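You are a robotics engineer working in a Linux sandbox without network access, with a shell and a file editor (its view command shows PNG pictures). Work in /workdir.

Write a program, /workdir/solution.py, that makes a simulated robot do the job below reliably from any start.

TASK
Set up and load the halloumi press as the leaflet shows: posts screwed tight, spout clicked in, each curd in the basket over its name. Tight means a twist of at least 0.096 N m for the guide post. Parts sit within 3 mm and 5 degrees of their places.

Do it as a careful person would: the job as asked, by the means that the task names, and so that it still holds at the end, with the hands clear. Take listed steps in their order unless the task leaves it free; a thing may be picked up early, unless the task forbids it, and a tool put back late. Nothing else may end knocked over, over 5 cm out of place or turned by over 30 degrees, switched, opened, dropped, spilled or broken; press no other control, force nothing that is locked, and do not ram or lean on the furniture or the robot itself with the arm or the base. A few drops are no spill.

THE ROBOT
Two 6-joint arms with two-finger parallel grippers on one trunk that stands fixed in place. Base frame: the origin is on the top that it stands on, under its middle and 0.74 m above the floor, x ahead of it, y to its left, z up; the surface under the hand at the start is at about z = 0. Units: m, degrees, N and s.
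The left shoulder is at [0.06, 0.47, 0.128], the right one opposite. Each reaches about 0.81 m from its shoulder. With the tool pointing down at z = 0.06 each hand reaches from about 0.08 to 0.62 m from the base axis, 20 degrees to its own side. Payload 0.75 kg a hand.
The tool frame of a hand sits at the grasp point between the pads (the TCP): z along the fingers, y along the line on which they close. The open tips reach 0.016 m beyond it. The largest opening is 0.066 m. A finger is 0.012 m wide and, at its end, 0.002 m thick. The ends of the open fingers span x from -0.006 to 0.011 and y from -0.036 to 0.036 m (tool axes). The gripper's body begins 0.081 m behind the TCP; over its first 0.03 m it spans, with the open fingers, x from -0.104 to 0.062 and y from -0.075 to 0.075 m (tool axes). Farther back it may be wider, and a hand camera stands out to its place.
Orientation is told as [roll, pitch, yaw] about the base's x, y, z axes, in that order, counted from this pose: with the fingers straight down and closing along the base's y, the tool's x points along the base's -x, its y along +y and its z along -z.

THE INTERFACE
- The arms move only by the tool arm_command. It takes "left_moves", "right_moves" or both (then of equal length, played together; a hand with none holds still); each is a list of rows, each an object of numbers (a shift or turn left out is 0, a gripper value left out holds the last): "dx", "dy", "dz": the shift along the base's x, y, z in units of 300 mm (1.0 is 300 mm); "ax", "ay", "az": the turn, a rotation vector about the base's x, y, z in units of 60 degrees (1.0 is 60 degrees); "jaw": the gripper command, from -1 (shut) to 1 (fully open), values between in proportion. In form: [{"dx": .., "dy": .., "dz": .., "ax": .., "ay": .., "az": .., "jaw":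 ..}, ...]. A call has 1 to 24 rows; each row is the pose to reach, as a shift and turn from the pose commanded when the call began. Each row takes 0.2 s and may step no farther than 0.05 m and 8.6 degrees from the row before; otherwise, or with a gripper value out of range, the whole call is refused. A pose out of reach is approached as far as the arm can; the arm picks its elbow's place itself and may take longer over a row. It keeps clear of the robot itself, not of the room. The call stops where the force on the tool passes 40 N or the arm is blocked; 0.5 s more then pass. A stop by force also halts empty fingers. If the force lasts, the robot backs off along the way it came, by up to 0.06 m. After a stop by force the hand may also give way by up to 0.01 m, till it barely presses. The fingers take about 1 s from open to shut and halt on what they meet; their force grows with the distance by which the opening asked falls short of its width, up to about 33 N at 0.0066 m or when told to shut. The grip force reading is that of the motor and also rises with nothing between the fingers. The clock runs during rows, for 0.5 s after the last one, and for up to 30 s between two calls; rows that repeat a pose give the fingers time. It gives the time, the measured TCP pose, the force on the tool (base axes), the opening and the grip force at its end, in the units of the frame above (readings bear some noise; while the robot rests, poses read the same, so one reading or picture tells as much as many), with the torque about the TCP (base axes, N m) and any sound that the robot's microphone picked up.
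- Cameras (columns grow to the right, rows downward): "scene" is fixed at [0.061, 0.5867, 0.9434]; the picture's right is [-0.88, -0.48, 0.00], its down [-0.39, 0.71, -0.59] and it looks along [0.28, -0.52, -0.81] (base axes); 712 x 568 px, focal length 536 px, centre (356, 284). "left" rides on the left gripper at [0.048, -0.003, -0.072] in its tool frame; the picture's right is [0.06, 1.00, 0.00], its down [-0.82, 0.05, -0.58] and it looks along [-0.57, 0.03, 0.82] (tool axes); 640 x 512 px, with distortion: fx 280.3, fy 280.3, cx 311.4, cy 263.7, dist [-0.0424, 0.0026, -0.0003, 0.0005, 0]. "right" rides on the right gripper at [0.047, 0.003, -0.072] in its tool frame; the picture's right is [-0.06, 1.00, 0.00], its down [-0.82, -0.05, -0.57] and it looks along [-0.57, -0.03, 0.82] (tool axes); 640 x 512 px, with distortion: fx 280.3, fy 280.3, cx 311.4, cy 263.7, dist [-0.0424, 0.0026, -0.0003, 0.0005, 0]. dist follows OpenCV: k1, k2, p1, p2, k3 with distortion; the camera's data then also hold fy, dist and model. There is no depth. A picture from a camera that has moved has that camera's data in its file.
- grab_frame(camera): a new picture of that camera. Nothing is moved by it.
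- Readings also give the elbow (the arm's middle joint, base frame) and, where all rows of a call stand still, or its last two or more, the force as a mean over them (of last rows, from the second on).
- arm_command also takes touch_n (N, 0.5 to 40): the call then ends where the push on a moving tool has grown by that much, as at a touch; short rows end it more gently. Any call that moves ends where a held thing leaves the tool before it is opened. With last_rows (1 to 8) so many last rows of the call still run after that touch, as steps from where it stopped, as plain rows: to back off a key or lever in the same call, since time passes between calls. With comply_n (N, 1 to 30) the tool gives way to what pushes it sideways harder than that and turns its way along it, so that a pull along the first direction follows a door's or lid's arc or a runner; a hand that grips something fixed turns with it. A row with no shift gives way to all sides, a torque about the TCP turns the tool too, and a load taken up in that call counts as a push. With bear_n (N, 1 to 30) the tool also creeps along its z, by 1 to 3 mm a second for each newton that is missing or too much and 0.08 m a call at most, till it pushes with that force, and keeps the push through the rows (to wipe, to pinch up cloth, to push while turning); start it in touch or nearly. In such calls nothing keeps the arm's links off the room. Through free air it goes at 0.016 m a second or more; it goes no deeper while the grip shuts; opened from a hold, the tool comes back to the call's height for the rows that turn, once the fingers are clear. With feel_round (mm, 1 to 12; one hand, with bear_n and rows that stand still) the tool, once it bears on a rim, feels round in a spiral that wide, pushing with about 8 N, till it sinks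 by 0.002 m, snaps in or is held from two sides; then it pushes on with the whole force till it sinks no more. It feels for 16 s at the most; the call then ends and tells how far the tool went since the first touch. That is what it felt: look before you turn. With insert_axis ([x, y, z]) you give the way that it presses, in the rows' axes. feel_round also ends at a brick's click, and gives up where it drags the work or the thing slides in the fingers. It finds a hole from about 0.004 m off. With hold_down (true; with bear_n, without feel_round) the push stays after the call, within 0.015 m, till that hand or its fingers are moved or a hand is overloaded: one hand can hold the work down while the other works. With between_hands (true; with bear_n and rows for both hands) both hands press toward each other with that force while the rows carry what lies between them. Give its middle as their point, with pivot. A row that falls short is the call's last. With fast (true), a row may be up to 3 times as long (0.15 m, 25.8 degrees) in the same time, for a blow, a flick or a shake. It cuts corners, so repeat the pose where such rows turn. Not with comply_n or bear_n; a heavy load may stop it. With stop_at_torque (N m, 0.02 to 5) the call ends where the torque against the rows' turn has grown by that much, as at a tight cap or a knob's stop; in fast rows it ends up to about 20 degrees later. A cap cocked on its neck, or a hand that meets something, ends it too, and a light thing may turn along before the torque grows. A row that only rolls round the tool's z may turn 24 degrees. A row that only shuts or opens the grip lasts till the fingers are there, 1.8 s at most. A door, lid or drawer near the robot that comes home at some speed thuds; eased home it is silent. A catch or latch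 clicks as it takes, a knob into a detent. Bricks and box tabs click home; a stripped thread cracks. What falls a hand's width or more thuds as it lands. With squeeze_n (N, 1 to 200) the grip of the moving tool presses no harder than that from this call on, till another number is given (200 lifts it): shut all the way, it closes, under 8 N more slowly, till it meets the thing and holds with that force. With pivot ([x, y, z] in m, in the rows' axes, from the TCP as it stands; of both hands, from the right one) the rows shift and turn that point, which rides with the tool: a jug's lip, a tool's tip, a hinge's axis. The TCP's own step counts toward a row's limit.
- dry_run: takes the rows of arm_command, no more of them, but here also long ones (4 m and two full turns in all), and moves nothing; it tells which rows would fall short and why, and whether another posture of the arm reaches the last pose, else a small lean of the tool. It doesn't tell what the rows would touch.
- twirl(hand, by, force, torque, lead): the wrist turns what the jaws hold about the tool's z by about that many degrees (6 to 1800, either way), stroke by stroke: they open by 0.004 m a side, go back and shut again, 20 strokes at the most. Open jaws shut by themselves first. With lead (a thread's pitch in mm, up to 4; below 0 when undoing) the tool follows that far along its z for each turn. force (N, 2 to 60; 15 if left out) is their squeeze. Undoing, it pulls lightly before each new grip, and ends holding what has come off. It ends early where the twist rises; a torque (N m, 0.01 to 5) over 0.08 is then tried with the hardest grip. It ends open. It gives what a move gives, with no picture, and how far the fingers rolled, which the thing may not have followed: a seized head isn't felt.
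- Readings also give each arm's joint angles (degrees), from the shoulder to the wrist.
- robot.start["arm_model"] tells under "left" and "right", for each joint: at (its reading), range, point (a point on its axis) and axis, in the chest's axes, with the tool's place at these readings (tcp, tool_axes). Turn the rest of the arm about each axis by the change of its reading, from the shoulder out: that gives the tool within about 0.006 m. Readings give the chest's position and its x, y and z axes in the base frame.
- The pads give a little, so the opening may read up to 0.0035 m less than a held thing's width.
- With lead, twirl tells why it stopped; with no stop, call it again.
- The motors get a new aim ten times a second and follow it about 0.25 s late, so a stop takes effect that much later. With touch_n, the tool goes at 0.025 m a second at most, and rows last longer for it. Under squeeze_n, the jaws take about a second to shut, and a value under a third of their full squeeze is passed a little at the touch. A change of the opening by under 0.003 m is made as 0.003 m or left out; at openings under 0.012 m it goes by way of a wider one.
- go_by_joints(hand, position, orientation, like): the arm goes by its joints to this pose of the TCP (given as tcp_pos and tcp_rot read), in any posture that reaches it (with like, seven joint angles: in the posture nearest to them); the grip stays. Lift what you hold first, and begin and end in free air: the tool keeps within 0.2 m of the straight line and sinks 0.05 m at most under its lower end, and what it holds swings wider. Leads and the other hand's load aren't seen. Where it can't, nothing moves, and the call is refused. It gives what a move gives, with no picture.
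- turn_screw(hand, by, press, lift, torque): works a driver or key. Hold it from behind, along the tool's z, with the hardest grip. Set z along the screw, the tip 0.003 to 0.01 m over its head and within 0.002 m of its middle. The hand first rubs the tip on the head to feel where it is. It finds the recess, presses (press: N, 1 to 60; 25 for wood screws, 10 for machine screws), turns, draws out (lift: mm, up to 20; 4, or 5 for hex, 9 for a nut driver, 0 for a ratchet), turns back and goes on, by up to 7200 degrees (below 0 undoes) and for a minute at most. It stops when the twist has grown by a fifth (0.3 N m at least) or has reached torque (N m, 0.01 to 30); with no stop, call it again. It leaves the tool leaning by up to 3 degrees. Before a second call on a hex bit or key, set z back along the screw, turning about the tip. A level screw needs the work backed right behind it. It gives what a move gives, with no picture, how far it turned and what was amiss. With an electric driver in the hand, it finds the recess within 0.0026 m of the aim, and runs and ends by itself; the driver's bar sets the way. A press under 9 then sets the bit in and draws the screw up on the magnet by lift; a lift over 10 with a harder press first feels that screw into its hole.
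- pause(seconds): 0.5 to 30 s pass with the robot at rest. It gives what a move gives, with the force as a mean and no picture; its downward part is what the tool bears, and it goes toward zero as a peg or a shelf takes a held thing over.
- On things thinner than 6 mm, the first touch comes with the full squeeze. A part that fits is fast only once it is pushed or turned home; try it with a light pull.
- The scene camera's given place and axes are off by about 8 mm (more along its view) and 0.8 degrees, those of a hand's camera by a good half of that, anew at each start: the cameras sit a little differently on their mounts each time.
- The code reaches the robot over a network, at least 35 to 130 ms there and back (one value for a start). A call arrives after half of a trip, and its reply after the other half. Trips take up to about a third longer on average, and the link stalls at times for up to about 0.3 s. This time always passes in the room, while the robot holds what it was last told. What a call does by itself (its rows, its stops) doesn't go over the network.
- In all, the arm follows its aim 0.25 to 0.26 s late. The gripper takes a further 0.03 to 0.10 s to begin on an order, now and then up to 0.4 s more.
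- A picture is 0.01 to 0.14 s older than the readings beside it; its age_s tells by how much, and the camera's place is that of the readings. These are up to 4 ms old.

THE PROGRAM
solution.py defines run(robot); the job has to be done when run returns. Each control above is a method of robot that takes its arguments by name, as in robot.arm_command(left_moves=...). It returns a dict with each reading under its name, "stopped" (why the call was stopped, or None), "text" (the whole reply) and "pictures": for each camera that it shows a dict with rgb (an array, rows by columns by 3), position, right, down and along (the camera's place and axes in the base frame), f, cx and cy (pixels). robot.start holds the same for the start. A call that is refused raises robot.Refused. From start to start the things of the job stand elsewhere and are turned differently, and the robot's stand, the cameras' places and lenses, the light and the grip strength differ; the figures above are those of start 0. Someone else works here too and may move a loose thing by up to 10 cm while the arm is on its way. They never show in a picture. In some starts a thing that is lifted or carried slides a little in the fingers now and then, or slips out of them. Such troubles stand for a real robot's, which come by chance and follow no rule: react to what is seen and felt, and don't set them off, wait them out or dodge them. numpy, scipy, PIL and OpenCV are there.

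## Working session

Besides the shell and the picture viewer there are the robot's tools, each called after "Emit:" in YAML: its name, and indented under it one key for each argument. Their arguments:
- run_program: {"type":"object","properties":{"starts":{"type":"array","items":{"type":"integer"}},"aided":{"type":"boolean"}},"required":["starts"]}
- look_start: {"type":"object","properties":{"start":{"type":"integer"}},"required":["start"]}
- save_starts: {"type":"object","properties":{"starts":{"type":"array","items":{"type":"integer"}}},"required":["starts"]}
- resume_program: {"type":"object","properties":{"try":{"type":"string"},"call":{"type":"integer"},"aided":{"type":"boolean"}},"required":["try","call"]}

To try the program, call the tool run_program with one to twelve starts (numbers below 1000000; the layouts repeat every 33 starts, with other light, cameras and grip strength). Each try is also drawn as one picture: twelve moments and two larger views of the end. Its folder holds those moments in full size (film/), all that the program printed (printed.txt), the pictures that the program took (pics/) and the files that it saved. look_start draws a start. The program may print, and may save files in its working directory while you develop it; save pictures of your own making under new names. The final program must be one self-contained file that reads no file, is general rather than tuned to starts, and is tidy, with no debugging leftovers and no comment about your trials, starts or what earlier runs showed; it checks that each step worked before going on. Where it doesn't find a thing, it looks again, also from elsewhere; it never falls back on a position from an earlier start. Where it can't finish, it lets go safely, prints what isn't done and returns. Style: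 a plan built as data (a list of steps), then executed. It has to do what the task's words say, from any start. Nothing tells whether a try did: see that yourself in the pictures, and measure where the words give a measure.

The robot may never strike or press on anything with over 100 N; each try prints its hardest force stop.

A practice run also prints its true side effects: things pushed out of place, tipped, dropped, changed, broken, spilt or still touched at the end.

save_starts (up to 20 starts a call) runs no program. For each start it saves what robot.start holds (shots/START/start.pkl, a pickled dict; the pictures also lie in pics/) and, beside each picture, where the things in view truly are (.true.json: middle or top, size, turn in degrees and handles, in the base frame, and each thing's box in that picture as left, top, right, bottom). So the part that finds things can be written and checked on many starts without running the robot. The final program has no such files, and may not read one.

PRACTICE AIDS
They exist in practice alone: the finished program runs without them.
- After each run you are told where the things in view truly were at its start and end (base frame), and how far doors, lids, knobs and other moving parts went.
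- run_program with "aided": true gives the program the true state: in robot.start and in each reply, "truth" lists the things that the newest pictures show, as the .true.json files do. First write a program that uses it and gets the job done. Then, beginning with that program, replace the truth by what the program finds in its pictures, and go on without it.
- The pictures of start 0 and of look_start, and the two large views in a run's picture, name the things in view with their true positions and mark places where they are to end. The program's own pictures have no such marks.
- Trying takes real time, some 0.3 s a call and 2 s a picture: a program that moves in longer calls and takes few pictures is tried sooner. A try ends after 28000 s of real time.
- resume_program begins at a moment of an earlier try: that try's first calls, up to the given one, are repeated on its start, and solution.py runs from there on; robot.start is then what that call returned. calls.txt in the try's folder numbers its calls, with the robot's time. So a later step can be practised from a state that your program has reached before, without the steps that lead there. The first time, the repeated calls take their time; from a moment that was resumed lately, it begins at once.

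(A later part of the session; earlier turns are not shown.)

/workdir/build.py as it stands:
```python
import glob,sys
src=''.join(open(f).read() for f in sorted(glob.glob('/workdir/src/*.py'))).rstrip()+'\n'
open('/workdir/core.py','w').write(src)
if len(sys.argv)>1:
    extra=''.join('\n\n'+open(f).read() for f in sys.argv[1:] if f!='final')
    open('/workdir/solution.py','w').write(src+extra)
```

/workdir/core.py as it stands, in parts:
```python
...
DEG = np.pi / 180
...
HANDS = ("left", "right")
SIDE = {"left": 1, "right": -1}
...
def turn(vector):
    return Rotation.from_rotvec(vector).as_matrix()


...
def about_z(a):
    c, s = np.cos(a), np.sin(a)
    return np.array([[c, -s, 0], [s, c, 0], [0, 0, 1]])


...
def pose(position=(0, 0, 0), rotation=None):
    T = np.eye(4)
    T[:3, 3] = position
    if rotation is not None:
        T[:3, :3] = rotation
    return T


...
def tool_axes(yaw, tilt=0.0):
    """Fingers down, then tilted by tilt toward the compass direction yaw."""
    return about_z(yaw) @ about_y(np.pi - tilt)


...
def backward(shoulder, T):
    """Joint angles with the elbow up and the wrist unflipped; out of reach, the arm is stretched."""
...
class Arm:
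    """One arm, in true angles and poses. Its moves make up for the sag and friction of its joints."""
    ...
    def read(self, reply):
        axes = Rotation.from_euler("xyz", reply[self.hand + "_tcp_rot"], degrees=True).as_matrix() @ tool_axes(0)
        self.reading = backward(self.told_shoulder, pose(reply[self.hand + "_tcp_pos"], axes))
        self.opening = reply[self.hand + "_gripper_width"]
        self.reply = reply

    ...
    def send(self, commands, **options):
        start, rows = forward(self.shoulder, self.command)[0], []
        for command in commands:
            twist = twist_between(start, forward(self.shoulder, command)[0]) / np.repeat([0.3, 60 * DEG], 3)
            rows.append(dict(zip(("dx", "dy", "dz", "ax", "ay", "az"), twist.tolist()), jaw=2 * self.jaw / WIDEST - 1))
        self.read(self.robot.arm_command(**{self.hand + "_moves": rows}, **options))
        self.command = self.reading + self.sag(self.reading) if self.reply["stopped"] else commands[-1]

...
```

```bash
cd /workdir && cat src/c_sight.py src/d_arm.py
```

```text
# ------------------------------------------------------- pictures and fitting

OPPONENT = np.array([[0.3, 0.5, 0.2], [1.2, -1.2, 0.0], [0.5, 0.5, -1.0]], np.float32)
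NEAR_PLANE = 0.01


@dataclass(eq=False)
class Thing:
    kind: str
    pose: np.ndarray
    flavour: str = ""
    placed: bool = False

    @property
    def shape(self):
        return SHAPES[self.kind]

    @property
    def centre(self):
        return apply(self.pose, self.shape.centre)


class View:
    """One picture of a hand's camera. Its place follows the arm's present calibration."""

    def __init__(self, arm, picture, q, opening):
        self.arm, self.q, self.opening, self.rgb = arm, q, opening, picture["rgb"]
        self.focal = np.array([picture["f"], picture.get("fy", picture["f"])])
        self.centre = np.array([picture["cx"], picture["cy"]])
        self.dist = np.array(picture.get("dist", np.zeros(5)), float)
        self.size = np.array(self.rgb.shape[1::-1])
        self.colour = cv2.GaussianBlur(self.rgb.astype(np.float32), (0, 0), 0.6) @ OPPONENT.T
        self.locate()

    def locate(self):
        self.tool = forward(self.arm.shoulder, self.q + self.arm.offsets)[0]
        self.pose = self.tool @ self.arm.mount
        self.eye = self.pose[:3, 3]

    def project(self, points):
        local = (points - self.eye) @ self.pose[:3, :3]
        flat = local[..., :2] / np.maximum(local[..., 2:], 1e-3)
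        x, y = np.moveaxis(flat.clip(-2.2, 2.2), -1, 0)
        r = x * x + y * y
        k1, k2, p1, p2, k3 = self.dist
        gain = 1 + r * (k1 + r * (k2 + r * k3))
        return np.stack([x * gain + 2 * p1 * x * y + p2 * (r + 2 * x * x),
                         y * gain + 2 * p2 * x * y + p1 * (r + 2 * y * y)], -1) * self.focal + self.centre

    def undistort(self, pixels):
        K = np.array([[self.focal[0], 0, self.centre[0]], [0, self.focal[1], self.centre[1]], [0, 0, 1]])
        return cv2.undistortPoints(np.asarray(pixels, float).reshape(-1, 1, 2), K, self.dist)[:, 0]

    def inside(self, pixels, border=4):
        return ((pixels > border) & (pixels < self.size - 1 - border)).all(-1)

    def sample(self, pixels, image=None):
        image = self.colour if image is None else image
        return cv2.remap(image, pixels.astype(np.float32), None, cv2.INTER_LINEAR, borderMode=cv2.BORDER_REPLICATE)

    def finger_poses(self):
        return {side: self.tool @ pose((0, side * self.opening / 2, 0)) for side in FINGERS}

    def clear_mask(self):
        """True where the fingers don't cover the picture."""
        mask = np.ones(self.rgb.shape[:2], np.uint8)
        for side, T in self.finger_poses().items():
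            for loft in (FINGER_BLADE, FINGER_ROOT):
                corners = apply(T, loft.reshape(-1, 3) * [MM, side * MM, MM])
                hull = cv2.convexHull(self.project(corners).astype(np.int32))
                cv2.fillConvexPoly(mask, hull, 0)
        return cv2.erode(mask, np.ones((7, 7), np.uint8)) > 0

    def hidden(self, points, bodies):
        """Which points lie behind one of the bodies, given as (shape, pose)."""
        rays = points - self.eye
        reach = norm(rays)
        rays = rays / reach[:, None]
        hidden = np.zeros(len(points), bool)
        for shape, T in bodies:
            middle = apply(T, shape.centre) - self.eye
            along = (rays @ middle).clip(0, reach)
            near = np.flatnonzero(norm(middle - rays * along[:, None]) < shape.radius)
            if len(near):
                corners = apply(T, shape.triangles) - self.eye
                sides = np.cross(corners, np.roll(corners, -1, 1))
                volume = (sides[:, 0] * corners[:, 2]).sum(1)
                sides, volume = sides[volume < 0], volume[volume < 0]
                share = (rays[near] @ sides.reshape(-1, 3).T).reshape(len(near), -1, 3)
                hit = (share <= 0).all(2) & (share.sum(2) * (reach[near, None] - MM) < volume)
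                hidden[near] |= hit.any(1)
        return hidden

    def outline(self, shape, T, others=(), most=400):
        """Indices of the shape's edge samples that this picture should show."""
        facing = np.einsum("nkd,nd->nk", shape.normals, apply(inverse(T), self.eye) - shape.points) > 0
        index = np.flatnonzero((facing[:, 0] != facing[:, 1]) | (shape.crease & facing.any(1)))
        points = apply(T, shape.points[index])
        index = index[self.inside(self.project(points)) & ((points - self.eye) @ self.pose[:3, 2] > NEAR_PLANE)]
        index = index[::1 + len(index) // (2 * most)]
        bodies = [(shape, T), *[(FINGERS[s], F) for s, F in self.finger_poses().items()],
                  *[(other.shape, other.pose) for other in others]]
        return index[~self.hidden(apply(T, shape.points[index]), bodies)]

    def across(self, points, tangents):
        """Pixels of edge samples, the edges' normals there, and pixels moved along these per metre."""
        pixels = self.project(points)
        slopes = np.stack([self.project(points + 1e-4 * axis) - pixels for axis in np.eye(3)], -1) / 1e-4
        normals = unit(np.einsum("nkd,nd->nk", slopes, tangents))[:, ::-1] * [1, -1]
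        return pixels, normals, np.einsum("nk,nkd->nd", normals, slopes)

    def edge_strength(self, pixels, normals, reach):
        """Edge contrast, in 0..1, at half-pixel steps from -reach to reach across each edge."""
        steps = np.arange(-2 * reach - 2, 2 * reach + 3) / 2
        line = pixels[:, None] + normals[:, None] * steps[:, None]
        along = normals[:, None, ::-1] * [1.2, -1.2]
        profile = (self.sample(line - along) + self.sample(line) + self.sample(line + along)) / 3
        slope = norm(profile[:, 3:-1] - profile[:, 1:-3]) / (profile[:, 2:-2, 0] + 30)
        return slope / (slope + 0.06)

    def find_edges(self, pixels, normals, reach):
        """The offset of the nearest clear edge across each sample, and its contrast."""
        strength = self.edge_strength(pixels, normals, reach)
        left, mid, right = strength[:, :-2], strength[:, 1:-1], strength[:, 2:]
        offsets = np.arange(1 - 2 * reach, 2 * reach) / 2
        merit = ((mid >= left) & (mid > right)) * mid ** 2 * np.exp(-(offsets / reach) ** 2)
        pick = np.arange(len(pixels)), merit.argmax(1)
        fine = (left - right)[pick] / np.minimum(4 * (left - 2 * mid + right)[pick], -1e-6)
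        return offsets[pick[1]] + fine.clip(-0.25, 0.25), mid[pick] * (merit[pick] > 0)


def search(shape, T, views, twists, others=(), most=120):
    """The nudge of T, out of twists, that lays the most edges on edges in the pictures."""
    scores = np.zeros(len(twists))
    for view in views:
        index = view.outline(shape, T, others, most)
        if len(index) < 10:
            continue
        points = apply(T, shape.points[index])
        pixels, normals, slopes = view.across(points, shape.tangents[index] @ T[:3, :3].T)
        moves = twists @ np.c_[slopes, np.cross(points - T[:3, 3], slopes)].T
        reach = int(min(np.abs(moves).max(), 60)) + 2
        strength = cv2.blur(view.edge_strength(pixels, normals, reach), (3, 1))
        steps = np.rint(2 * (moves + reach)).astype(int).clip(0, 4 * reach)
        scores += strength[np.arange(len(index)), steps].sum(1)
    return nudged(T, twists[scores.argmax()])


def refine(shape, T, views, spread, others=(), prior=None, reaches=(4, 3, 2, 2)):
    """Least-squares fit of the pose to the pictures' edges.

    The columns of spread are the twists by which the pose may be off the prior.
    Gives the pose and the share of the expected edges that were found there.
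    """
    prior = T if prior is None else prior
    stiffness = np.linalg.inv(spread @ spread.T + 1e-12 * np.eye(6))
    found = 0.0
    for round_, reach in enumerate(reaches):
        if round_ % 2 == 0:
            outlines = [view.outline(shape, T, others) for view in views]
        rows, offsets, contrast = [], [], []
        for view, index in zip(views, outlines):
            if len(index):
                points = apply(T, shape.points[index])
                pixels, normals, slopes = view.across(points, shape.tangents[index] @ T[:3, :3].T)
                rows.append(np.c_[slopes, np.cross(points - T[:3, 3], slopes)])
                offset, strength = view.find_edges(pixels, normals, reach)
                offsets.append(offset)
                contrast.append(strength)
        if sum(map(len, rows)) < 15:
            return T, 0.0
        rows, offsets, contrast = map(np.concatenate, (rows, offsets, contrast))
        step, error = np.zeros(6), twist_between(T, prior)
        for _ in range(4):
            miss = offsets - rows @ step
            weight = contrast ** 2 / (1 + (miss / (0.3 * reach)) ** 2) ** 2
            step = np.linalg.solve((rows.T * weight) @ rows + stiffness,
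                                   (rows.T * weight) @ offsets + stiffness @ error)
        T = nudged(T, step)
        found = float(np.mean((np.abs(miss) < 1.0) * np.clip(contrast / 0.4, 0, 1) ** 2))
    return T, found


def spread_of(x=0.0, y=0.0, z=0.0, roll=0.0, pitch=0.0, yaw=0.0, axes=np.eye(3)):
    """Twists, as columns, of so many millimetres along and degrees about the axes."""
    return np.kron(np.eye(2), axes) * np.r_[np.array([x, y, z]) * MM, np.array([roll, pitch, yaw]) * DEG]


def lattice(spread, counts):
    """All twists with counts[i] even steps from minus to plus column i of spread."""
    steps = [np.linspace(-1, 1, n) if n > 1 else [0.0] for n in counts]
    return np.array(list(itertools.product(*steps))) @ spread.T


# ----------------------------------------------------------------------- arms

FRICTION = np.array([0.28, 0.5, 0.5, 0.05, 0.12, 0.0]) * DEG
WIGGLE = np.array([0, 0, 0, 0, 0, 0.65]) * DEG
OWN_SAG = np.array([0, 1.3, 1.3, 0, 0, 0]) * DEG
COMPLIANCE = np.array([0, 0.22, 0.25, 2.0, 1.0, 0]) * DEG
WIDEST = 0.066
ROW_SHIFT, ROW_TURN = 0.03, 6 * DEG
PATH_ROWS = 20


def camera_pose(picture):
    return pose(picture["position"], orthonormal(np.c_[picture["right"], picture["down"], picture["along"]]))


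class Arm:
    """One arm, in true angles and poses. Its moves make up for the sag and friction of its joints."""

    def __init__(self, robot, hand):
        model, chest = robot.start["arm_model"][hand], np.array(robot.start["chest position"])
        self.robot, self.hand = robot, hand
        self.shoulder = self.told_shoulder = np.round(chest + model["point"][1], 3)
        tool = pose(self.shoulder - model["point"][1] + model["tcp"], orthonormal(np.array(model["tool_axes"]).T))
        self.mount = self.told_mount = inverse(tool) @ camera_pose(robot.start["pictures"][hand])
        self.offsets, self.friction, self.load, self.jaw = np.zeros(6), FRICTION.copy(), 0.0, WIDEST
        self.read(robot.start)
        self.command = self.reading + self.sag(self.reading)

    def read(self, reply):
        axes = Rotation.from_euler("xyz", reply[self.hand + "_tcp_rot"], degrees=True).as_matrix() @ tool_axes(0)
        self.reading = backward(self.told_shoulder, pose(reply[self.hand + "_tcp_pos"], axes))
        self.opening = reply[self.hand + "_gripper_width"]
        self.reply = reply

    @property
    def q(self):
        return self.reading + self.offsets

    @property
    def tool(self):
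        return self.tool_at(self.q)

    def tool_at(self, q):
        return forward(self.shoulder, q)[0]

    def angles_for(self, T):
        """The joint angles of a tool pose, or None where the arm can't take it."""
        q = backward(self.shoulder, T)
        return q if within_limits(q) else None

    def line(self, A, B):
        """Joint angles along the straight line from A to B, or None where it leaves the arm's reach."""
        twist = twist_between(A, B)
        count = 2 + int(max(norm(twist[:3]) / 0.008, norm(twist[3:]) / (3 * DEG)))
        path = np.array([backward(self.shoulder, nudged(A, twist * share)) for share in np.linspace(0, 1, count)])
        return path if within_limits(path[1:], 5 * DEG) and np.abs(np.diff(path, axis=0)).max() < 30 * DEG else None

    def sag(self, q):
        T, points, axes = forward(self.shoulder, q)
        lever = np.cross(axes, T[:3, 3] - points)[:, 2]
        return lever * (OWN_SAG + COMPLIANCE * self.load)

    def send(self, commands, **options):
        start, rows = forward(self.shoulder, self.command)[0], []
        for command in commands:
            twist = twist_between(start, forward(self.shoulder, command)[0]) / np.repeat([0.3, 60 * DEG], 3)
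            rows.append(dict(zip(("dx", "dy", "dz", "ax", "ay", "az"), twist.tolist()), jaw=2 * self.jaw / WIDEST - 1))
        self.read(self.robot.arm_command(**{self.hand + "_moves": rows}, **options))
        self.command = self.reading + self.sag(self.reading) if self.reply["stopped"] else commands[-1]

    def drive(self, targets, free=True):
        """One call through the targets. A move through free air also teaches the friction."""
        targets, before, way, commands = targets - self.offsets, self.reading, np.zeros(6), []
        for q, step in zip(targets, np.diff([before, *targets], axis=0)):
            way = np.where(np.abs(step) > 0.02 * DEG, np.sign(step), way)
            commands.append(q + self.sag(q) + way * self.friction)
        commands = [command + WIGGLE * (-1) ** row for row, command in enumerate(commands + [commands[-1]] * 3)]
        self.send(commands + [targets[-1] + self.sag(targets[-1])])
        if free and not self.reply["stopped"]:
            miss = (targets[-1] - self.reading) * np.abs(way)
            if np.abs(targets[-1] - before).max() < 4 * DEG:
                miss = miss / 2
                self.friction = (self.friction + way * miss).clip(0.5 * FRICTION, 1.8 * FRICTION)
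            self.command = self.command - miss

    def follow(self, path, pace=1.0, free=True):
        """Runs along a path of joint angles, easing in and out."""
        path = np.array(path)
        tools = [self.tool_at(q) for q in path]
        twists = np.array([twist_between(a, b) for a, b in zip(tools, tools[1:])])
        rows = np.maximum(norm(twists[:, :3]) / ROW_SHIFT, norm(twists[:, 3:]) / ROW_TURN)
        clock = np.r_[0, np.cumsum(rows / pace + 1e-6)]
        calls = int(clock[-1] / (PATH_ROWS - 3)) + 1
        span = clock[-1] / calls
        speeds = np.ones(int(span) + 1) if span < 2 else np.r_[0.3, 0.7, np.ones(int(span) - 1), 0.7, 0.3]
        for call in range(calls):
            times = span * (call + np.cumsum(speeds) / speeds.sum())
            self.drive(np.array([np.interp(times, clock, joint) for joint in path.T]).T, free)
            if self.reply["stopped"]:
                raise Trouble(f"the {self.hand} arm was stopped: {self.reply['stopped']}")

    def glide(self, T, pace=1.0, free=True):
        path = self.line(self.tool, T)
        if path is None:
            raise Trouble(f"the {self.hand} arm has no straight way there")
        self.follow(path, pace, free)

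    def settle(self, T, within=0.5 * MM, lever=0.05):
        """Corrects the pose in free air till it is off by no more than that, also a lever's length from the TCP."""
        for _ in range(5):
            miss = twist_between(self.tool, T)
            if max(norm(miss[:3]), lever * norm(miss[3:])) < within:
                return
            self.glide(T)

    def grip(self, opening, squeeze=200):
        self.jaw = float(np.clip(opening, 0, WIDEST))
        self.send([self.command] * 3, squeeze_n=squeeze)

    def look(self):
        picture = self.robot.grab_frame(camera=self.hand)["pictures"][self.hand]
        self.reading = backward(self.told_shoulder, camera_pose(picture) @ inverse(self.told_mount))
        return View(self, picture, self.reading, self.opening)
```

```bash
cd /workdir && cat src/e_calibration.py x_survey.py x_servo.py dv.py
```

```text
# ---------------------------------------------------------------- calibration
# Joint offsets and camera mounts, by bundle adjustment of features that several pictures share.

ARM_DOUBT = np.r_[[2 * DEG] * 6, [8 * MM] * 3, [0.5 * DEG] * 3]
PICTURE_DOUBT = np.repeat([0.2 * MM, 0.03 * DEG], 3)
TABLE_DOUBT = 3 * MM


def features_of(view):
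    sift = cv2.SIFT_create(1500, contrastThreshold=0.015, enable_precise_upscale=True)
    marks, looks = sift.detectAndCompute(cv2.cvtColor(view.rgb, cv2.COLOR_RGB2GRAY), view.clear_mask().astype(np.uint8))
    if len(marks) < 2:
        return np.zeros((2, 2)), np.zeros((2, 128), np.float32)
    return view.undistort([mark.pt for mark in marks]), np.sqrt(looks / looks.sum(1, keepdims=True))


def matches_between(first, second):
    distance = np.sqrt(2 - 2 * (first[1] @ second[1].T).clip(0, 1))
    nearest, ranked = distance.argmin(1), np.partition(distance, 1, axis=1)
    mutual = distance.argmin(0)[nearest] == np.arange(len(nearest))
    kept = np.flatnonzero(mutual & (ranked[:, 0] < 0.8 * ranked[:, 1]))
    if len(kept) >= 15:
        agree = cv2.findEssentialMat(first[0][kept], second[0][nearest[kept]], np.eye(3), cv2.USAC_MAGSAC, 0.999, 0.003)[1]
        if agree is not None and agree.sum() >= 15:
            return np.c_[kept, nearest[kept]][agree[:, 0] > 0]
    return np.zeros((0, 2), int)


def feature_tracks(views):
    """For each sighting of a shared feature: the picture, the feature, and its ray in the camera's axes."""
    features = [features_of(view) for view in views]
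    first = np.cumsum([0] + [len(rays) for rays, _ in features])
    stances = np.array([np.r_[view.eye + 0.2 * view.pose[:3, 2], 0.1 * view.pose[:3, 2]] for view in views])
    pairs = {tuple(sorted((i, j))) for i, stance in enumerate(stances) for j in norm(stances - stance).argsort()[1:15]}
    links = np.vstack([matches_between(features[i], features[j]) + first[[i, j]] for i, j in sorted(pairs)])
    graph = sparse.coo_matrix((np.ones(len(links)), links.T), shape=(first[-1],) * 2)
    track = sparse.csgraph.connected_components(graph, directed=False)[1]
    picture = np.repeat(np.arange(len(views)), np.diff(first))
    sightings = np.bincount(track)
    pictures = np.bincount(np.unique(np.c_[track, picture], axis=0)[:, 0])
    kept = ((sightings >= 2) & (sightings == pictures))[track]
    rays = np.vstack([rays for rays, _ in features])
    return picture[kept], np.unique(track[kept], return_inverse=True)[1], rays[kept]


def sums_by(index, values):
    sums = np.zeros((index.max() + 1, *values.shape[1:]))
    np.add.at(sums, index, values)
    return sums


def triangulate(cameras, track, rays):
    ways = unit(np.einsum("nij,nj->ni", cameras[:, :3, :3], np.c_[rays, np.ones(len(rays))]))
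    across = np.eye(3) - ways[:, :, None] * ways[:, None]
    return np.linalg.solve(sums_by(track, across) + 1e-9 * np.eye(3), sums_by(track, across @ cameras[:, :3, 3:]))[..., 0]


def calibrate(arms, views):
    """Sets each arm's offsets and mount, with the table at z = 0. Gives the median error in pixels."""
    picture, track, rays = feature_tracks(views)
    doubt = np.r_[np.tile(ARM_DOUBT, len(arms)), np.tile(PICTURE_DOUBT, len(views)), TABLE_DOUBT]
    errors, size = np.zeros(len(doubt)), 6 * len(views)
    for k, arm in enumerate(arms):
        errors[12 * k:12 * k + 12] = np.r_[arm.offsets, twist_between(arm.told_mount, arm.mount)]
    for round_, scale in enumerate([30, 20, 10, 10, 5, 5, 3, 2, 1, 1, 0.6, 0.5, 0.5, 0.5, 0.5, 0.5]):
        cameras, chain = [], np.c_[np.zeros((size, 12 * len(arms))), np.eye(size), np.arange(size) % 6 == 2]
        for i, view in enumerate(views):
            at = 12 * arms.index(view.arm)
            tool, points, axes = forward(view.arm.told_shoulder + errors[-1] * UP, view.q + errors[at:at + 6])
            camera = tool @ nudged(view.arm.told_mount, errors[at + 6:at + 12])
            cameras.append(nudged(camera, errors[12 * len(arms) + 6 * i:][:6]))
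            chain[6 * i:6 * i + 6, at:at + 12] = np.c_[np.c_[np.cross(axes, camera[:3, 3] - points), axes].T,
                                                       np.kron(np.eye(2), tool[:3, :3])]
        cameras = np.array(cameras)[picture]
        if round_ in (0, 2, 4, 6):
            marks = triangulate(cameras, track, rays)
        reach = marks[track] - cameras[:, :3, 3]
        local = np.einsum("nji,nj->ni", cameras[:, :3, :3], reach)
        depth = local[:, 2:].clip(0.02)
        miss = (local[:, :2] / depth - rays) * views[0].focal
        weight = ((0.04 < depth) & (depth < 1.5)) / np.hypot(1, norm(miss)[:, None] / scale) / max(0.6 * scale, 0.3)
        by_mark = np.concatenate([np.broadcast_to(np.eye(2), (len(rays), 2, 2)), -(local[:, :2] / depth)[..., None]], 2)
        by_mark = by_mark @ cameras[:, :3, :3].transpose(0, 2, 1) * (weight * views[0].focal / depth)[..., None]
        slopes = np.concatenate([-by_mark, np.cross(by_mark, reach[:, None]), by_mark], 2)
        columns = np.c_[6 * picture[:, None] + np.arange(6), size + 3 * track[:, None] + np.arange(3)]
        jacobian = sparse.csr_matrix((slopes.ravel(), np.repeat(columns, 2, 0).ravel(), np.arange(2 * len(rays) + 1) * 9))
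        hessian, gradient = (jacobian.T @ jacobian).tocsr(), jacobian.T @ (miss * weight).ravel()
        blocks = sums_by(track, by_mark.transpose(0, 2, 1) @ by_mark) + 100 * np.eye(3)
        if round_ >= 10:
            height = marks[:, 2]
            sure = (np.linalg.inv(blocks)[:, 2, 2] < (2 * MM) ** 2) & (np.abs(height) < (8 if round_ < 13 else 3) * MM)
            pull = sure / (MM ** 2 + height ** 2)
            blocks[:, 2, 2] += pull
            gradient[size + 2::3] += pull * height
        loose = sparse.bsr_matrix((np.linalg.inv(blocks), np.arange(len(marks)), np.arange(len(marks) + 1))).tocsr()
        coupling = hessian[:size, size:]
        reduced = (hessian[:size, :size] - coupling @ loose @ coupling.T).toarray()
        step = -np.linalg.solve(chain.T @ reduced @ chain + np.diag(doubt ** -2),
                                chain.T @ (gradient[:size] - coupling @ (loose @ gradient[size:])) + errors / doubt ** 2)
        errors += step
        marks -= (loose @ (gradient[size:] + coupling.T @ (chain @ step))).reshape(-1, 3)
    for k, arm in enumerate(arms):
        arm.offsets, arm.mount = errors[12 * k:12 * k + 6], nudged(arm.told_mount, errors[12 * k + 6:12 * k + 12])
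        arm.shoulder = arm.told_shoulder + errors[-1] * UP
    for view in views:
        view.locate()
    return float(np.median(norm(miss)))


import pickle
LOG=[]
_send=Arm.send
def send(self,commands,**o):
    b=self.reading.copy(); c0=self.command.copy()
    _send(self,commands,**o)
    LOG.append(dict(h=self.hand,c0=c0,cmds=np.array(commands),before=b,after=self.reading.copy(),fr=self.friction.copy(),t=self.reply['time'],F=self.reply[self.hand+'_wrist_force'],stop=self.reply['stopped']))
Arm.send=send
SURVEY = [(-15, 0.27, 0.30, -5, 0, 25), (-15, 0.42, 0.31, 15, -20, -20), (-10, 0.52, 0.32, 32, 0, 0),
          (17, 0.52, 0.32, 30, 15, 20), (17, 0.40, 0.28, 5, 0, -60), (17, 0.27, 0.33, 5, 22, 0),
          (45, 0.26, 0.28, -8, 0, -25), (49, 0.42, 0.31, 15, -22, 15), (45, 0.52, 0.32, 32, 0, -15),
          (72, 0.52, 0.30, 25, 15, 0), (75, 0.42, 0.29, 0, 0, 60), (80, 0.28, 0.31, 0, -18, 0)]
def stance(arm, inward, radius, height, tilt, sway, roll):
    side=SIDE[arm.hand]; a=-side*inward*DEG
    return backward(arm.shoulder, pose(arm.shoulder*[1,1,0]+[radius*np.cos(a),radius*np.sin(a),height], about_z(a)@turn([side*sway*DEG,0,0])@tool_axes(0,tilt*DEG)@about_z(side*roll*DEG)))
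def run(robot):
    np.set_printoptions(precision=2,suppress=True,linewidth=170)
    arms={h:Arm(robot,h) for h in HANDS}; views=[]
    def go(a,q): a.follow(np.linspace(a.q,q,20))
    for a in arms.values(): go(a,stance(a,-15,.25,.3,0,0,0))
    for a in arms.values():
        for s in SURVEY:
            q=stance(a,*s); assert within_limits(q),(s,np.degrees(q))
            go(a,q); views.append(a.look())
        go(a,stance(a,-15,.25,.3,0,0,0))
    print('cal',calibrate(list(arms.values()),views))
    tests=[]
    for a in arms.values():
        print(np.degrees(a.offsets),a.shoulder)
        for s in [(45,.45,.2,10,0,0),(50,.62,.2,35,0,0),(30,.3,.15,0,0,0),(0,.69,.13,40,0,0)][:3+(a.hand=='left')]:
            q=stance(a,*s); T=a.tool_at(q); go(a,stance(a,s[0],min(s[1],.55),.28,*s[3:])); go(a,q)
            e=lambda T: (twist_between(T,a.tool)*np.repeat([1e3,1/DEG],3))
            print(s,np.degrees(q),'\n  arr',e(T))
            for k in range(3): a.glide(T); print('  fix',e(T),np.degrees(a.friction))
            for dz in (10,20,25,27):
                U=shifted(T,-UP*dz*MM); a.glide(U,0.2); print('  down',dz,e(U))
            a.read(robot.pause(seconds=5)); print('  rest',e(U))
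            go(a,stance(a,s[0],min(s[1],.55),.28,*s[3:]))
        go(a,stance(a,-15,.25,.3,0,0,0))
    pickle.dump(dict(log=LOG),open('log.pkl','wb'))
import pickle
LOG=[]
_send=Arm.send
def send(self,commands,**o):
    b=self.reading.copy(); c0=self.command.copy()
    _send(self,commands,**o)
    LOG.append(dict(h=self.hand,c0=c0,cmds=np.array(commands),before=b,after=self.reading.copy(),fr=self.friction.copy(),t=self.reply['time'],F=self.reply[self.hand+'_wrist_force'],stop=self.reply['stopped']))
Arm.send=send
def stance(arm, inward, radius, height, tilt, sway, roll):
    side=SIDE[arm.hand]; a=-side*inward*DEG
    return backward(arm.shoulder, pose(arm.shoulder*[1,1,0]+[radius*np.cos(a),radius*np.sin(a),height], about_z(a)@turn([side*sway*DEG,0,0])@tool_axes(0,tilt*DEG)@about_z(side*roll*DEG)))
def run(robot):
    np.set_printoptions(precision=2,suppress=True,linewidth=170)
    arms={h:Arm(robot,h) for h in HANDS}; views=[]
    def go(a,q): a.follow(np.linspace(a.q,q,20))
    for a in arms.values(): go(a,stance(a,-15,.25,.3,0,0,0))
    for a in arms.values():
        for s in [(45,.45,.2,10,0,0),(50,.62,.2,35,0,0),(30,.3,.15,0,0,0),(0,.69,.15,40,0,0),(60,.5,.2,30,25,30),(10,.5,.12,0,0,-50)]:
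            q=stance(a,*s); T=a.tool_at(q); go(a,stance(a,s[0],min(s[1],.55),.28,*s[3:])); go(a,q)
            e=lambda T: (twist_between(T,a.tool)*np.repeat([1e3,1/DEG],3))
            print(s,np.degrees(q),'\n  arr',e(T))
            for k in range(3): a.glide(T); print('  fix',e(T),np.degrees(a.friction))
            for dz in (10,20,25,27):
                U=shifted(T,-UP*dz*MM); a.glide(U,0.2); print('  down',dz,e(U))
            a.read(robot.pause(seconds=5)); print('  rest',e(U))
            go(a,stance(a,s[0],min(s[1],.55),.28,*s[3:]))
        go(a,stance(a,-15,.25,.3,0,0,0))
    pickle.dump(dict(log=LOG),open('log.pkl','wb'))
    print('\n'*40)
import pickle, types
from core import *
import core
import kin
from an4 import NP
np.set_printoptions(precision=2,suppress=True,linewidth=170)
def refviews(run,calrun):
    from sfm import camR
    cal=pickle.load(open(calrun+'/cal.pkl','rb')); D=pickle.load(open(run+'/log.pkl','rb')); out=[]; arms={}
    for h in HANDS:
        y=cal['x'][NP*int(h=='left'):][:NP]; M=cal['M'][h]
        arms[h]=types.SimpleNamespace(shoulder=kin.BASE[h],offsets=y[:6]+y[12:18]*np.array([0,4,3.4,0,0.1,0]),mount=pose(M[0]+y[6:9],turn(y[9:12])@M[1]),given=pose(*M),hand=h)
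    for l in D['log']:
        h=l[1]
        if h=='scene': continue
        q=backward(arms[h].shoulder,pose(l[3]['position'],camR(l[3]))@inverse(arms[h].given))
        v=View(arms[h],l[3],q,l[2][h+'_gripper_width']); v.name=l[0]; out.append(v)
    return out
def overlay(v,items,scale=3,half=None,others=(),flip=True,centre=None):
    P=[v.project(apply(T,s.points[v.outline(s,T,others)])) for s,T in items]
    A=np.vstack(P) if sum(map(len,P)) else np.array([[320,256.]])
    if half is None: x0,y0,w,h=0,0,640,512
    else:
        c=(A.min(0)+A.max(0))/2 if centre is None else centre; x0=int(np.clip(c[0]-half,0,640-2*half)); y0=int(np.clip(c[1]-half,0,512-2*half)); w=h=2*half
    im=cv2.resize(v.rgb[y0:y0+h,x0:x0+w,::-1],None,fx=scale,fy=scale,interpolation=cv2.INTER_CUBIC)
    for p in P:
        for u in (p-[x0,y0]+.5)*scale-.5: cv2.circle(im,(int(round(u[0]*8)),int(round(u[1]*8))),7,(255,255,0),-1,cv2.LINE_AA,3)
    return cv2.rotate(im,cv2.ROTATE_180) if flip else im
from mont import mont
```

View /workdir/start0/pics/000_scene.png

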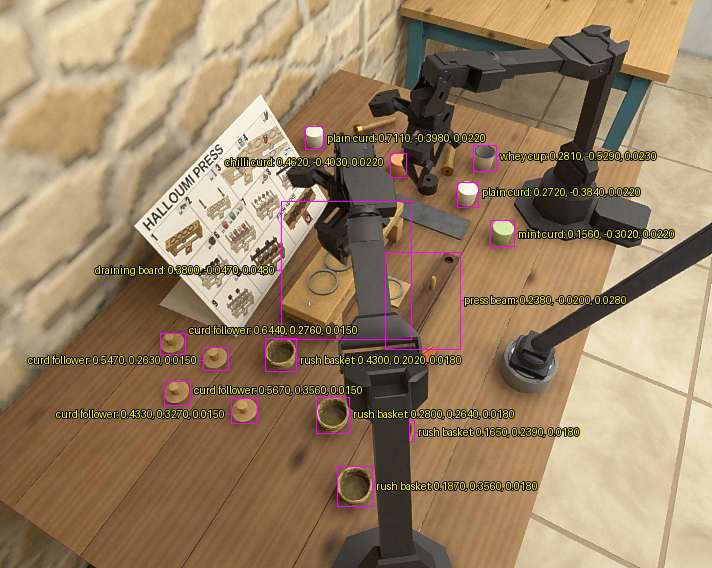

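```bash
cd /workdir && cat an7.py mont.py && ls runs runs/007_start0 runs/007_start0/pics | head -80 && cat runs/010_start1/printed.txt | head -70
```

```text
from core import *
import pickle,sys
np.set_printoptions(precision=2,suppress=True,linewidth=200,floatmode='fixed')
L=pickle.load(open('runs/010_start1/log.pkl','rb'))['log']
sh=np.array([.06,.47,.128]); h='left'
T=None; out=[]
for l in L:
    if l['h']!=h: continue
    A=forward(sh,l['c0'])[0]
    if T is None: T=A
    C=[backward(sh,nudged(T,twist_between(A,forward(sh,c)[0]))) for c in l['cmds']]
    c0=backward(sh,T); T=forward(sh,C[-1])[0]
    out.append((c0,np.array(C),l))
for c0,C,l in out[12:46]:
    b=l['before']; a=l['after']
    print('n%2d'%len(C),'moved',np.degrees(a-b)[:5],'peak e',np.degrees(C[-2]-a)[:5],'rest e',np.degrees(C[-1]-a)[:5],l['F'])
import sys, cv2, numpy as np
def mont(files,out,cols=3,scale=1.0,rot=False,label=True):
    ims=[]
    for f in files:
        im=cv2.imread(f) if isinstance(f,str) else f
        if rot: im=cv2.rotate(im,cv2.ROTATE_180)
        if scale!=1: im=cv2.resize(im,None,fx=scale,fy=scale,interpolation=cv2.INTER_CUBIC if scale>1 else cv2.INTER_AREA)
        if label and isinstance(f,str):
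            cv2.putText(im,f.split('/')[-1][:-4],(4,16),0,0.55,(0,0,0),3); cv2.putText(im,f.split('/')[-1][:-4],(4,16),0,0.55,(255,255,0),1)
        ims.append(im)
    H=max(i.shape[0] for i in ims); W=max(i.shape[1] for i in ims)
    rows=(len(ims)+cols-1)//cols
    m=np.zeros((rows*H,min(cols,len(ims))*W,3),np.uint8)
    for k,i in enumerate(ims): m[k//cols*H:k//cols*H+i.shape[0],k%cols*W:k%cols*W+i.shape[1]]=i
    cv2.imwrite(out,m)
if __name__=='__main__':
    a=sys.argv
    mont(a[5:],a[1],int(a[2]),float(a[3]),a[4]=='1')
runs:
002_start1
004_start0
005_start0
005_start1
005_start2
006_start0
007_start0
007_start32
008_start0
009_start0
010_start1

runs/007_start0:
calls.txt
film
film.png
log.pkl
pics
printed.txt
solution.py

runs/007_start0/pics:
000_left.json
000_left.png
000_right.json
000_right.png
000_scene.json
000_scene.png
007_left.json
007_left.png
009_left.json
009_left.png
012_left.json
012_left.png
014_left.json
014_left.png
017_left.json
017_left.png
019_left.json
019_left.png
022_left.json
022_left.png
024_left.json
024_left.png
027_left.json
027_left.png
029_left.json
029_left.png
032_left.json
032_left.png
034_left.json
034_left.png
038_right.json
038_right.png
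041_right.json
041_right.png
043_right.json
043_right.png
046_right.json
046_right.png
048_right.json
048_right.png
051_right.json
051_right.png
053_right.json
053_right.png
056_right.json
056_right.png
058_right.json
058_right.png
061_right.json
061_right.png
063_right.json
063_right.png
066_right.json
066_right.png
(45, 0.45, 0.2, 10, 0, 0) [-45.    10.99  81.77   0.    77.24  -0.  ] 
  arr [-1.1   0.8  -1.6   0.36  0.63 -0.63]
  fix [ 0.2  -1.1  -0.9  -0.21 -0.21 -0.  ] [0.24 0.49 0.39 0.04 0.06 0.  ]
  fix [-0.5  -0.4  -0.   -0.07 -0.07 -0.  ] [0.28 0.49 0.45 0.04 0.13 0.  ]
  fix [-0.4   0.7   0.2   0.07  0.07 -0.  ] [0.27 0.54 0.49 0.04 0.07 0.  ]
  down 10 [-0.5   0.8  -1.1   0.14  0.14 -0.1 ]
  down 20 [ 0.    0.1   0.1   0.07  0.07 -0.1 ]
  down 25 [-0.4   1.2  -1.1   0.14  0.14  0.3 ]
  down 27 [-0.3  -0.2   0.3  -0.21 -0.07 -0.02]
  rest [-0.3  -0.2   0.5  -0.28 -0.14 -0.02]
(50, 0.62, 0.2, 35, 0, 0) [-50.    31.01  57.24  -0.    56.75  -0.  ] 
  arr [-0.43  0.75  0.6   0.1  -0.13 -0.29]
  fix [ 0.07 -0.65 -0.3  -0.21  0.25  0.27] [0.27 0.56 0.25 0.09 0.06 0.  ]
  fix [ 1.17  0.35 -0.4  -0.02 -0.13  0.36] [0.27 0.59 0.25 0.03 0.06 0.  ]
  fix [-0.23  0.25 -0.4   0.15  0.13 -0.  ] [0.27 0.62 0.25 0.03 0.06 0.  ]
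  down 10 [ 0.27 -0.25 -0.8  -0.08 -0.06 -0.2 ]
  down 20 [-0.83  1.65 -2.9   0.54  0.13 -0.23]
  down 25 [ 0.77 -0.45  2.   -0.28 -0.13  0.14]
  down 27 [ 0.77  0.25 -0.    0.13  0.    0.16]
  rest [ 0.67 -0.05  0.5   0.05 -0.06  0.16]
(30, 0.3, 0.15, 0, 0, 0) [-30.    -8.98 115.23  -0.    73.76   0.  ] 
  arr [-1.41  1.7  -2.9   0.39  0.47  0.2 ]
  fix [ 1.49 -0.3   2.9  -0.31 -0.74  0.  ] [0.3  0.4  0.43 0.08 0.08 0.  ]
  fix [ 0.49 -0.4  -0.6   0.05  0.09 -0.1 ] [0.29 0.3  0.48 0.08 0.08 0.  ]
  fix [ 0.39  0.1  -0.6   0.19  0.12 -0.1 ] [0.29 0.41 0.53 0.08 0.08 0.  ]
  down 10 [-0.61 -0.5  -0.   -0.12  0.19 -0.1 ]
  down 20 [-0.11  0.7   0.4   0.04 -0.14  0.1 ]
  down 25 [ 0.09  0.1   0.1   0.05  0.09 -0.  ]
  down 27 [ 0.49  0.1  -0.6   0.04 -0.14  0.1 ]
  rest [ 0.69  0.2  -0.3  -0.01 -0.22  0.1 ]
(0, 0.69, 0.15, 40, 0, 0) [ 0.   47.76 38.91  0.   53.33  0.  ] 
  arr [-0.    2.1   0.6   0.08  0.    0.06]
  fix [-0.5   1.4  -2.6  -0.08  0.4   0.34] [0.35 0.43 0.51 0.03 0.19 0.  ]
  fix [-0.9 -0.5 -7.7  0.   0.6  0. ] [0.32 0.51 0.25 0.05 0.06 0.  ]
  fix [ 0.7  -0.4  -0.6  -0.08 -0.1   0.04] [0.33 0.59 0.25 0.03 0.12 0.  ]
  down 10 [ 0.2 -0.3 -5.1  0.   0.3 -0. ]
  down 20 [ 0.9  0.   0.2 -0.  -0.2 -0.1]
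  down 25 [-0.5  -0.4  -0.9  -0.08  0.2  -0.06]
  down 27 [ 0.2   0.6  -0.3   0.23 -0.1  -0.11]
  rest [ 0.3   0.3   0.2   0.23 -0.1  -0.11]
(60, 0.5, 0.2, 30, 25, 30) [-70.35  10.26  90.47  33.04  55.61  13.19] 
  arr [ 0.5   0.91 -4.3   0.29  0.3   0.44]
  fix [-0.3   0.71  4.6  -0.44 -0.37 -0.21] [0.3  0.53 0.33 0.03 0.06 0.  ]
  fix [ 0.7  -0.19  0.3  -0.12 -0.32 -0.03] [0.31 0.55 0.4  0.09 0.19 0.  ]
  fix [-0.2   0.21 -0.3   0.14  0.03 -0.2 ] [0.31 0.56 0.43 0.04 0.2  0.  ]
  down 10 [ 0.2   0.71 -0.1   0.22 -0.09  0.01]
  down 20 [ 0.2   0.41 -0.3   0.24  0.01 -0.1 ]
  down 25 [-0.4  -0.29 -1.2  -0.15  0.08  0.1 ]
  down 27 [-0.   -0.39  0.5  -0.15  0.08  0.2 ]
  rest [ 0.   -0.59  1.   -0.15  0.08  0.2 ]
(10, 0.5, 0.12, 0, 0, -50) [-10.    30.2   67.01  -0.    82.79 -50.  ] 
  arr [-2.5   0.82 -2.5  -0.04  0.36 -0.  ]
  fix [ 1.3   0.42  3.9  -0.05 -0.56 -0.  ] [0.32 0.65 0.29 0.04 0.16 0.  ]
  fix [-0.5   0.32 -1.3   0.09  0.21 -0.  ] [0.32 0.61 0.25 0.07 0.16 0.  ]
  fix [ 0.1   0.22 -0.1   0.    0.    0.2 ] [0.32 0.62 0.25 0.07 0.15 0.  ]
  down 10 [ 0.3   0.32  2.3   0.06 -0.08 -0.1 ]
  down 20 [ 0.2  -0.18  0.3  -0.09 -0.21  0.4 ]
  down 25 [ 0.7   0.32  0.1   0.13 -0.15 -0.  ]
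  down 27 [-2.1   0.92 -0.6   0.25  0.48  0.2 ]
  rest [-1.3   0.82  0.9   0.18  0.41  0.1 ]
(45, 0.45, 0.2, 10, 0, 0) [45.   10.99 81.77 -0.   77.24  0.  ] 
  arr [-2.   -2.9  -2.2  -0.35  0.35  0.  ]
  fix [ 0.1  -0.2   2.4   0.14 -0.14  0.  ] [0.29 0.59 0.4  0.05 0.12 0.  ]
  fix [ 0.2   0.4  -0.8  -0.    0.14  0.12] [0.31 0.5  0.44 0.05 0.13 0.  ]
  fix [-0.6   1.   -1.1   0.07  0.21  0.03] [0.28 0.57 0.43 0.09 0.11 0.  ]
  down 10 [ 0.7  -2.8  -0.9  -0.35  0.21 -0.42]
  down 20 [ 2.5   0.    0.9   0.35 -0.21 -0.38]
  down 25 [-0.6   0.3   0.1   0.07  0.07  0.02]
  down 27 [-0.1  -0.2  -0.4  -0.21  0.07  0.28]
  rest [-0.2   0.    0.2  -0.14  0.    0.28]
```

```bash
cd /workdir && cat > x_ident.py <<'EOF'
import pickle,time
LOG=[]
def stance(arm, inward, radius, height, tilt, sway, roll):
    side=SIDE[arm.hand]; a=-side*inward*DEG
    return backward(arm.shoulder, pose(arm.shoulder*[1,1,0]+[radius*np.cos(a),radius*np.sin(a),height], about_z(a)@turn([side*sway*DEG,0,0])@tool_axes(0,tilt*DEG)@about_z(side*roll*DEG)))
def raw(a,cmds,tag):
    b=a.reading.copy(); t=time.time(); a.send(list(cmds))
    LOG.append(dict(h=a.hand,tag=tag,cmd=a.command.copy(),before=b,after=a.reading.copy(),t=a.reply['time'],J=a.reply[a.hand+'_joint angles'],real=time.time()-t))
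def step(a,d,tag,amp=1.2,hold=3):
    c=a.command+d; W=np.r_[0,0,0,0,0,amp*DEG]
    raw(a,[c+W*(-1)**k for k in range(hold)]+[c],tag)
def go(a,q):
    c0=a.command; n=int(np.abs(q-c0).max()/(2.5*DEG))+2
    P=np.linspace(c0,q,n)[1:]
    for k in range(0,len(P),20): raw(a,P[k:k+20],'go')
def run(robot):
    np.set_printoptions(precision=2,suppress=True,linewidth=170)
    arms={h:Arm(robot,h) for h in HANDS}
    for a in arms.values(): go(a,stance(a,-15,.25,.3,0,0,0))
    for a in arms.values():
        for i,s in enumerate([(45,.45,.2,10,0,0),(30,.3,.2,0,0,0),(0,.67,.2,40,0,0),(60,.5,.2,30,25,30)][:4 if a.hand=='left' else 1]):
            q=stance(a,*s); go(a,stance(a,s[0],min(s[1],.55),.28,*s[3:])); go(a,q)
            D=np.array([1,1,-1,1,1,1])*0.3*DEG
            for sg,n in ((1,6),(-1,10),(1,10)):
                for k in range(n): step(a,sg*D,(i,sg))
            for k in range(3): step(a,0*D,(i,0))
            t=time.time(); b=a.reading.copy()
            for k in range(3):
                a.read(robot.pause(seconds=20)); LOG.append(dict(h=a.hand,tag=(i,'pause'),cmd=a.command.copy(),before=b,after=a.reading.copy(),t=a.reply['time'],J=a.reply[a.hand+'_joint angles'],real=time.time()-t))
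            go(a,stance(a,s[0],min(s[1],.55),.28,*s[3:]))
        go(a,stance(a,-15,.25,.3,0,0,0))
    pickle.dump(dict(log=LOG),open('log.pkl','wb'))
EOF
python3 build.py x_ident.py
```

```text
(no output)
```

Emit:
run_program:
  starts: [1]

```text
start 1: the program ran to its end; ended at 586 s after 186 calls; force stops 0; side effects: none; picture: runs/011_start1/film.png
truly, at the start (base frame, m): draining board middle [0.437, 0.057, 0.048], turned -87.0 degrees; whey cup middle [0.283, -0.1, 0.023], turned -99.0 degrees; rush basket middle [0.342, 0.306, 0.018], turned -139.0 degrees; plain curd middle [0.278, -0.189, 0.028], turned 23.0 degrees; curd follower middle [0.273, 0.394, 0.015], turned 154.0 degrees; rush basket middle [0.556, 0.487, 0.018], turned 112.0 degrees; mint curd middle [0.109, -0.135, 0.022], turned -20.0 degrees; curd follower middle [0.191, 0.302, 0.015], turned 118.0 degrees; rush basket middle [0.459, 0.32, 0.018], turned 70.0 degrees; plain curd middle [0.551, -0.199, 0.028], turned -87.0 degrees; curd follower middle [0.247, 0.496, 0.015], turned 71.0 degrees; rush basket middle [0.54, 0.295, 0.018], turned -90.0 degrees; chilli curd middle [0.713, -0.363, 0.022], turned -91.0 degrees; curd follower middle [0.663, 0.345, 0.015], turned 114.0 degrees; press beam middle [0.196, 0.036, 0.028], turned -93.0 degrees; press weight middle [0.274, -0.437, 0.015], turned 158.0 degrees
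truly, at the end (base frame, m): draining board middle [0.437, 0.057, 0.048], turned -87.0 degrees; whey cup middle [0.283, -0.1, 0.023], turned -99.0 degrees; rush basket middle [0.342, 0.306, 0.018], turned -139.0 degrees; plain curd middle [0.278, -0.189, 0.028], turned 23.0 degrees; curd follower middle [0.273, 0.394, 0.015], turned 154.0 degrees; rush basket middle [0.556, 0.487, 0.018], turned 112.0 degrees; mint curd middle [0.109, -0.135, 0.022], turned -20.0 degrees; curd follower middle [0.191, 0.302, 0.015], turned 118.0 degrees; plain curd middle [0.551, -0.199, 0.028], turned -87.0 degrees; curd follower middle [0.247, 0.496, 0.015], turned 71.0 degrees; rush basket middle [0.54, 0.295, 0.018], turned -90.0 degrees; chilli curd middle [0.713, -0.363, 0.022], turned -91.0 degrees; curd follower middle [0.663, 0.345, 0.015], turned 114.0 degrees; press beam middle [0.196, 0.036, 0.028], turned -93.0 degrees; press weight middle [0.274, -0.437, 0.015], turned 158.0 degrees; press weight middle [0.722, -0.27, 0.015], turned -17.0 degrees
```

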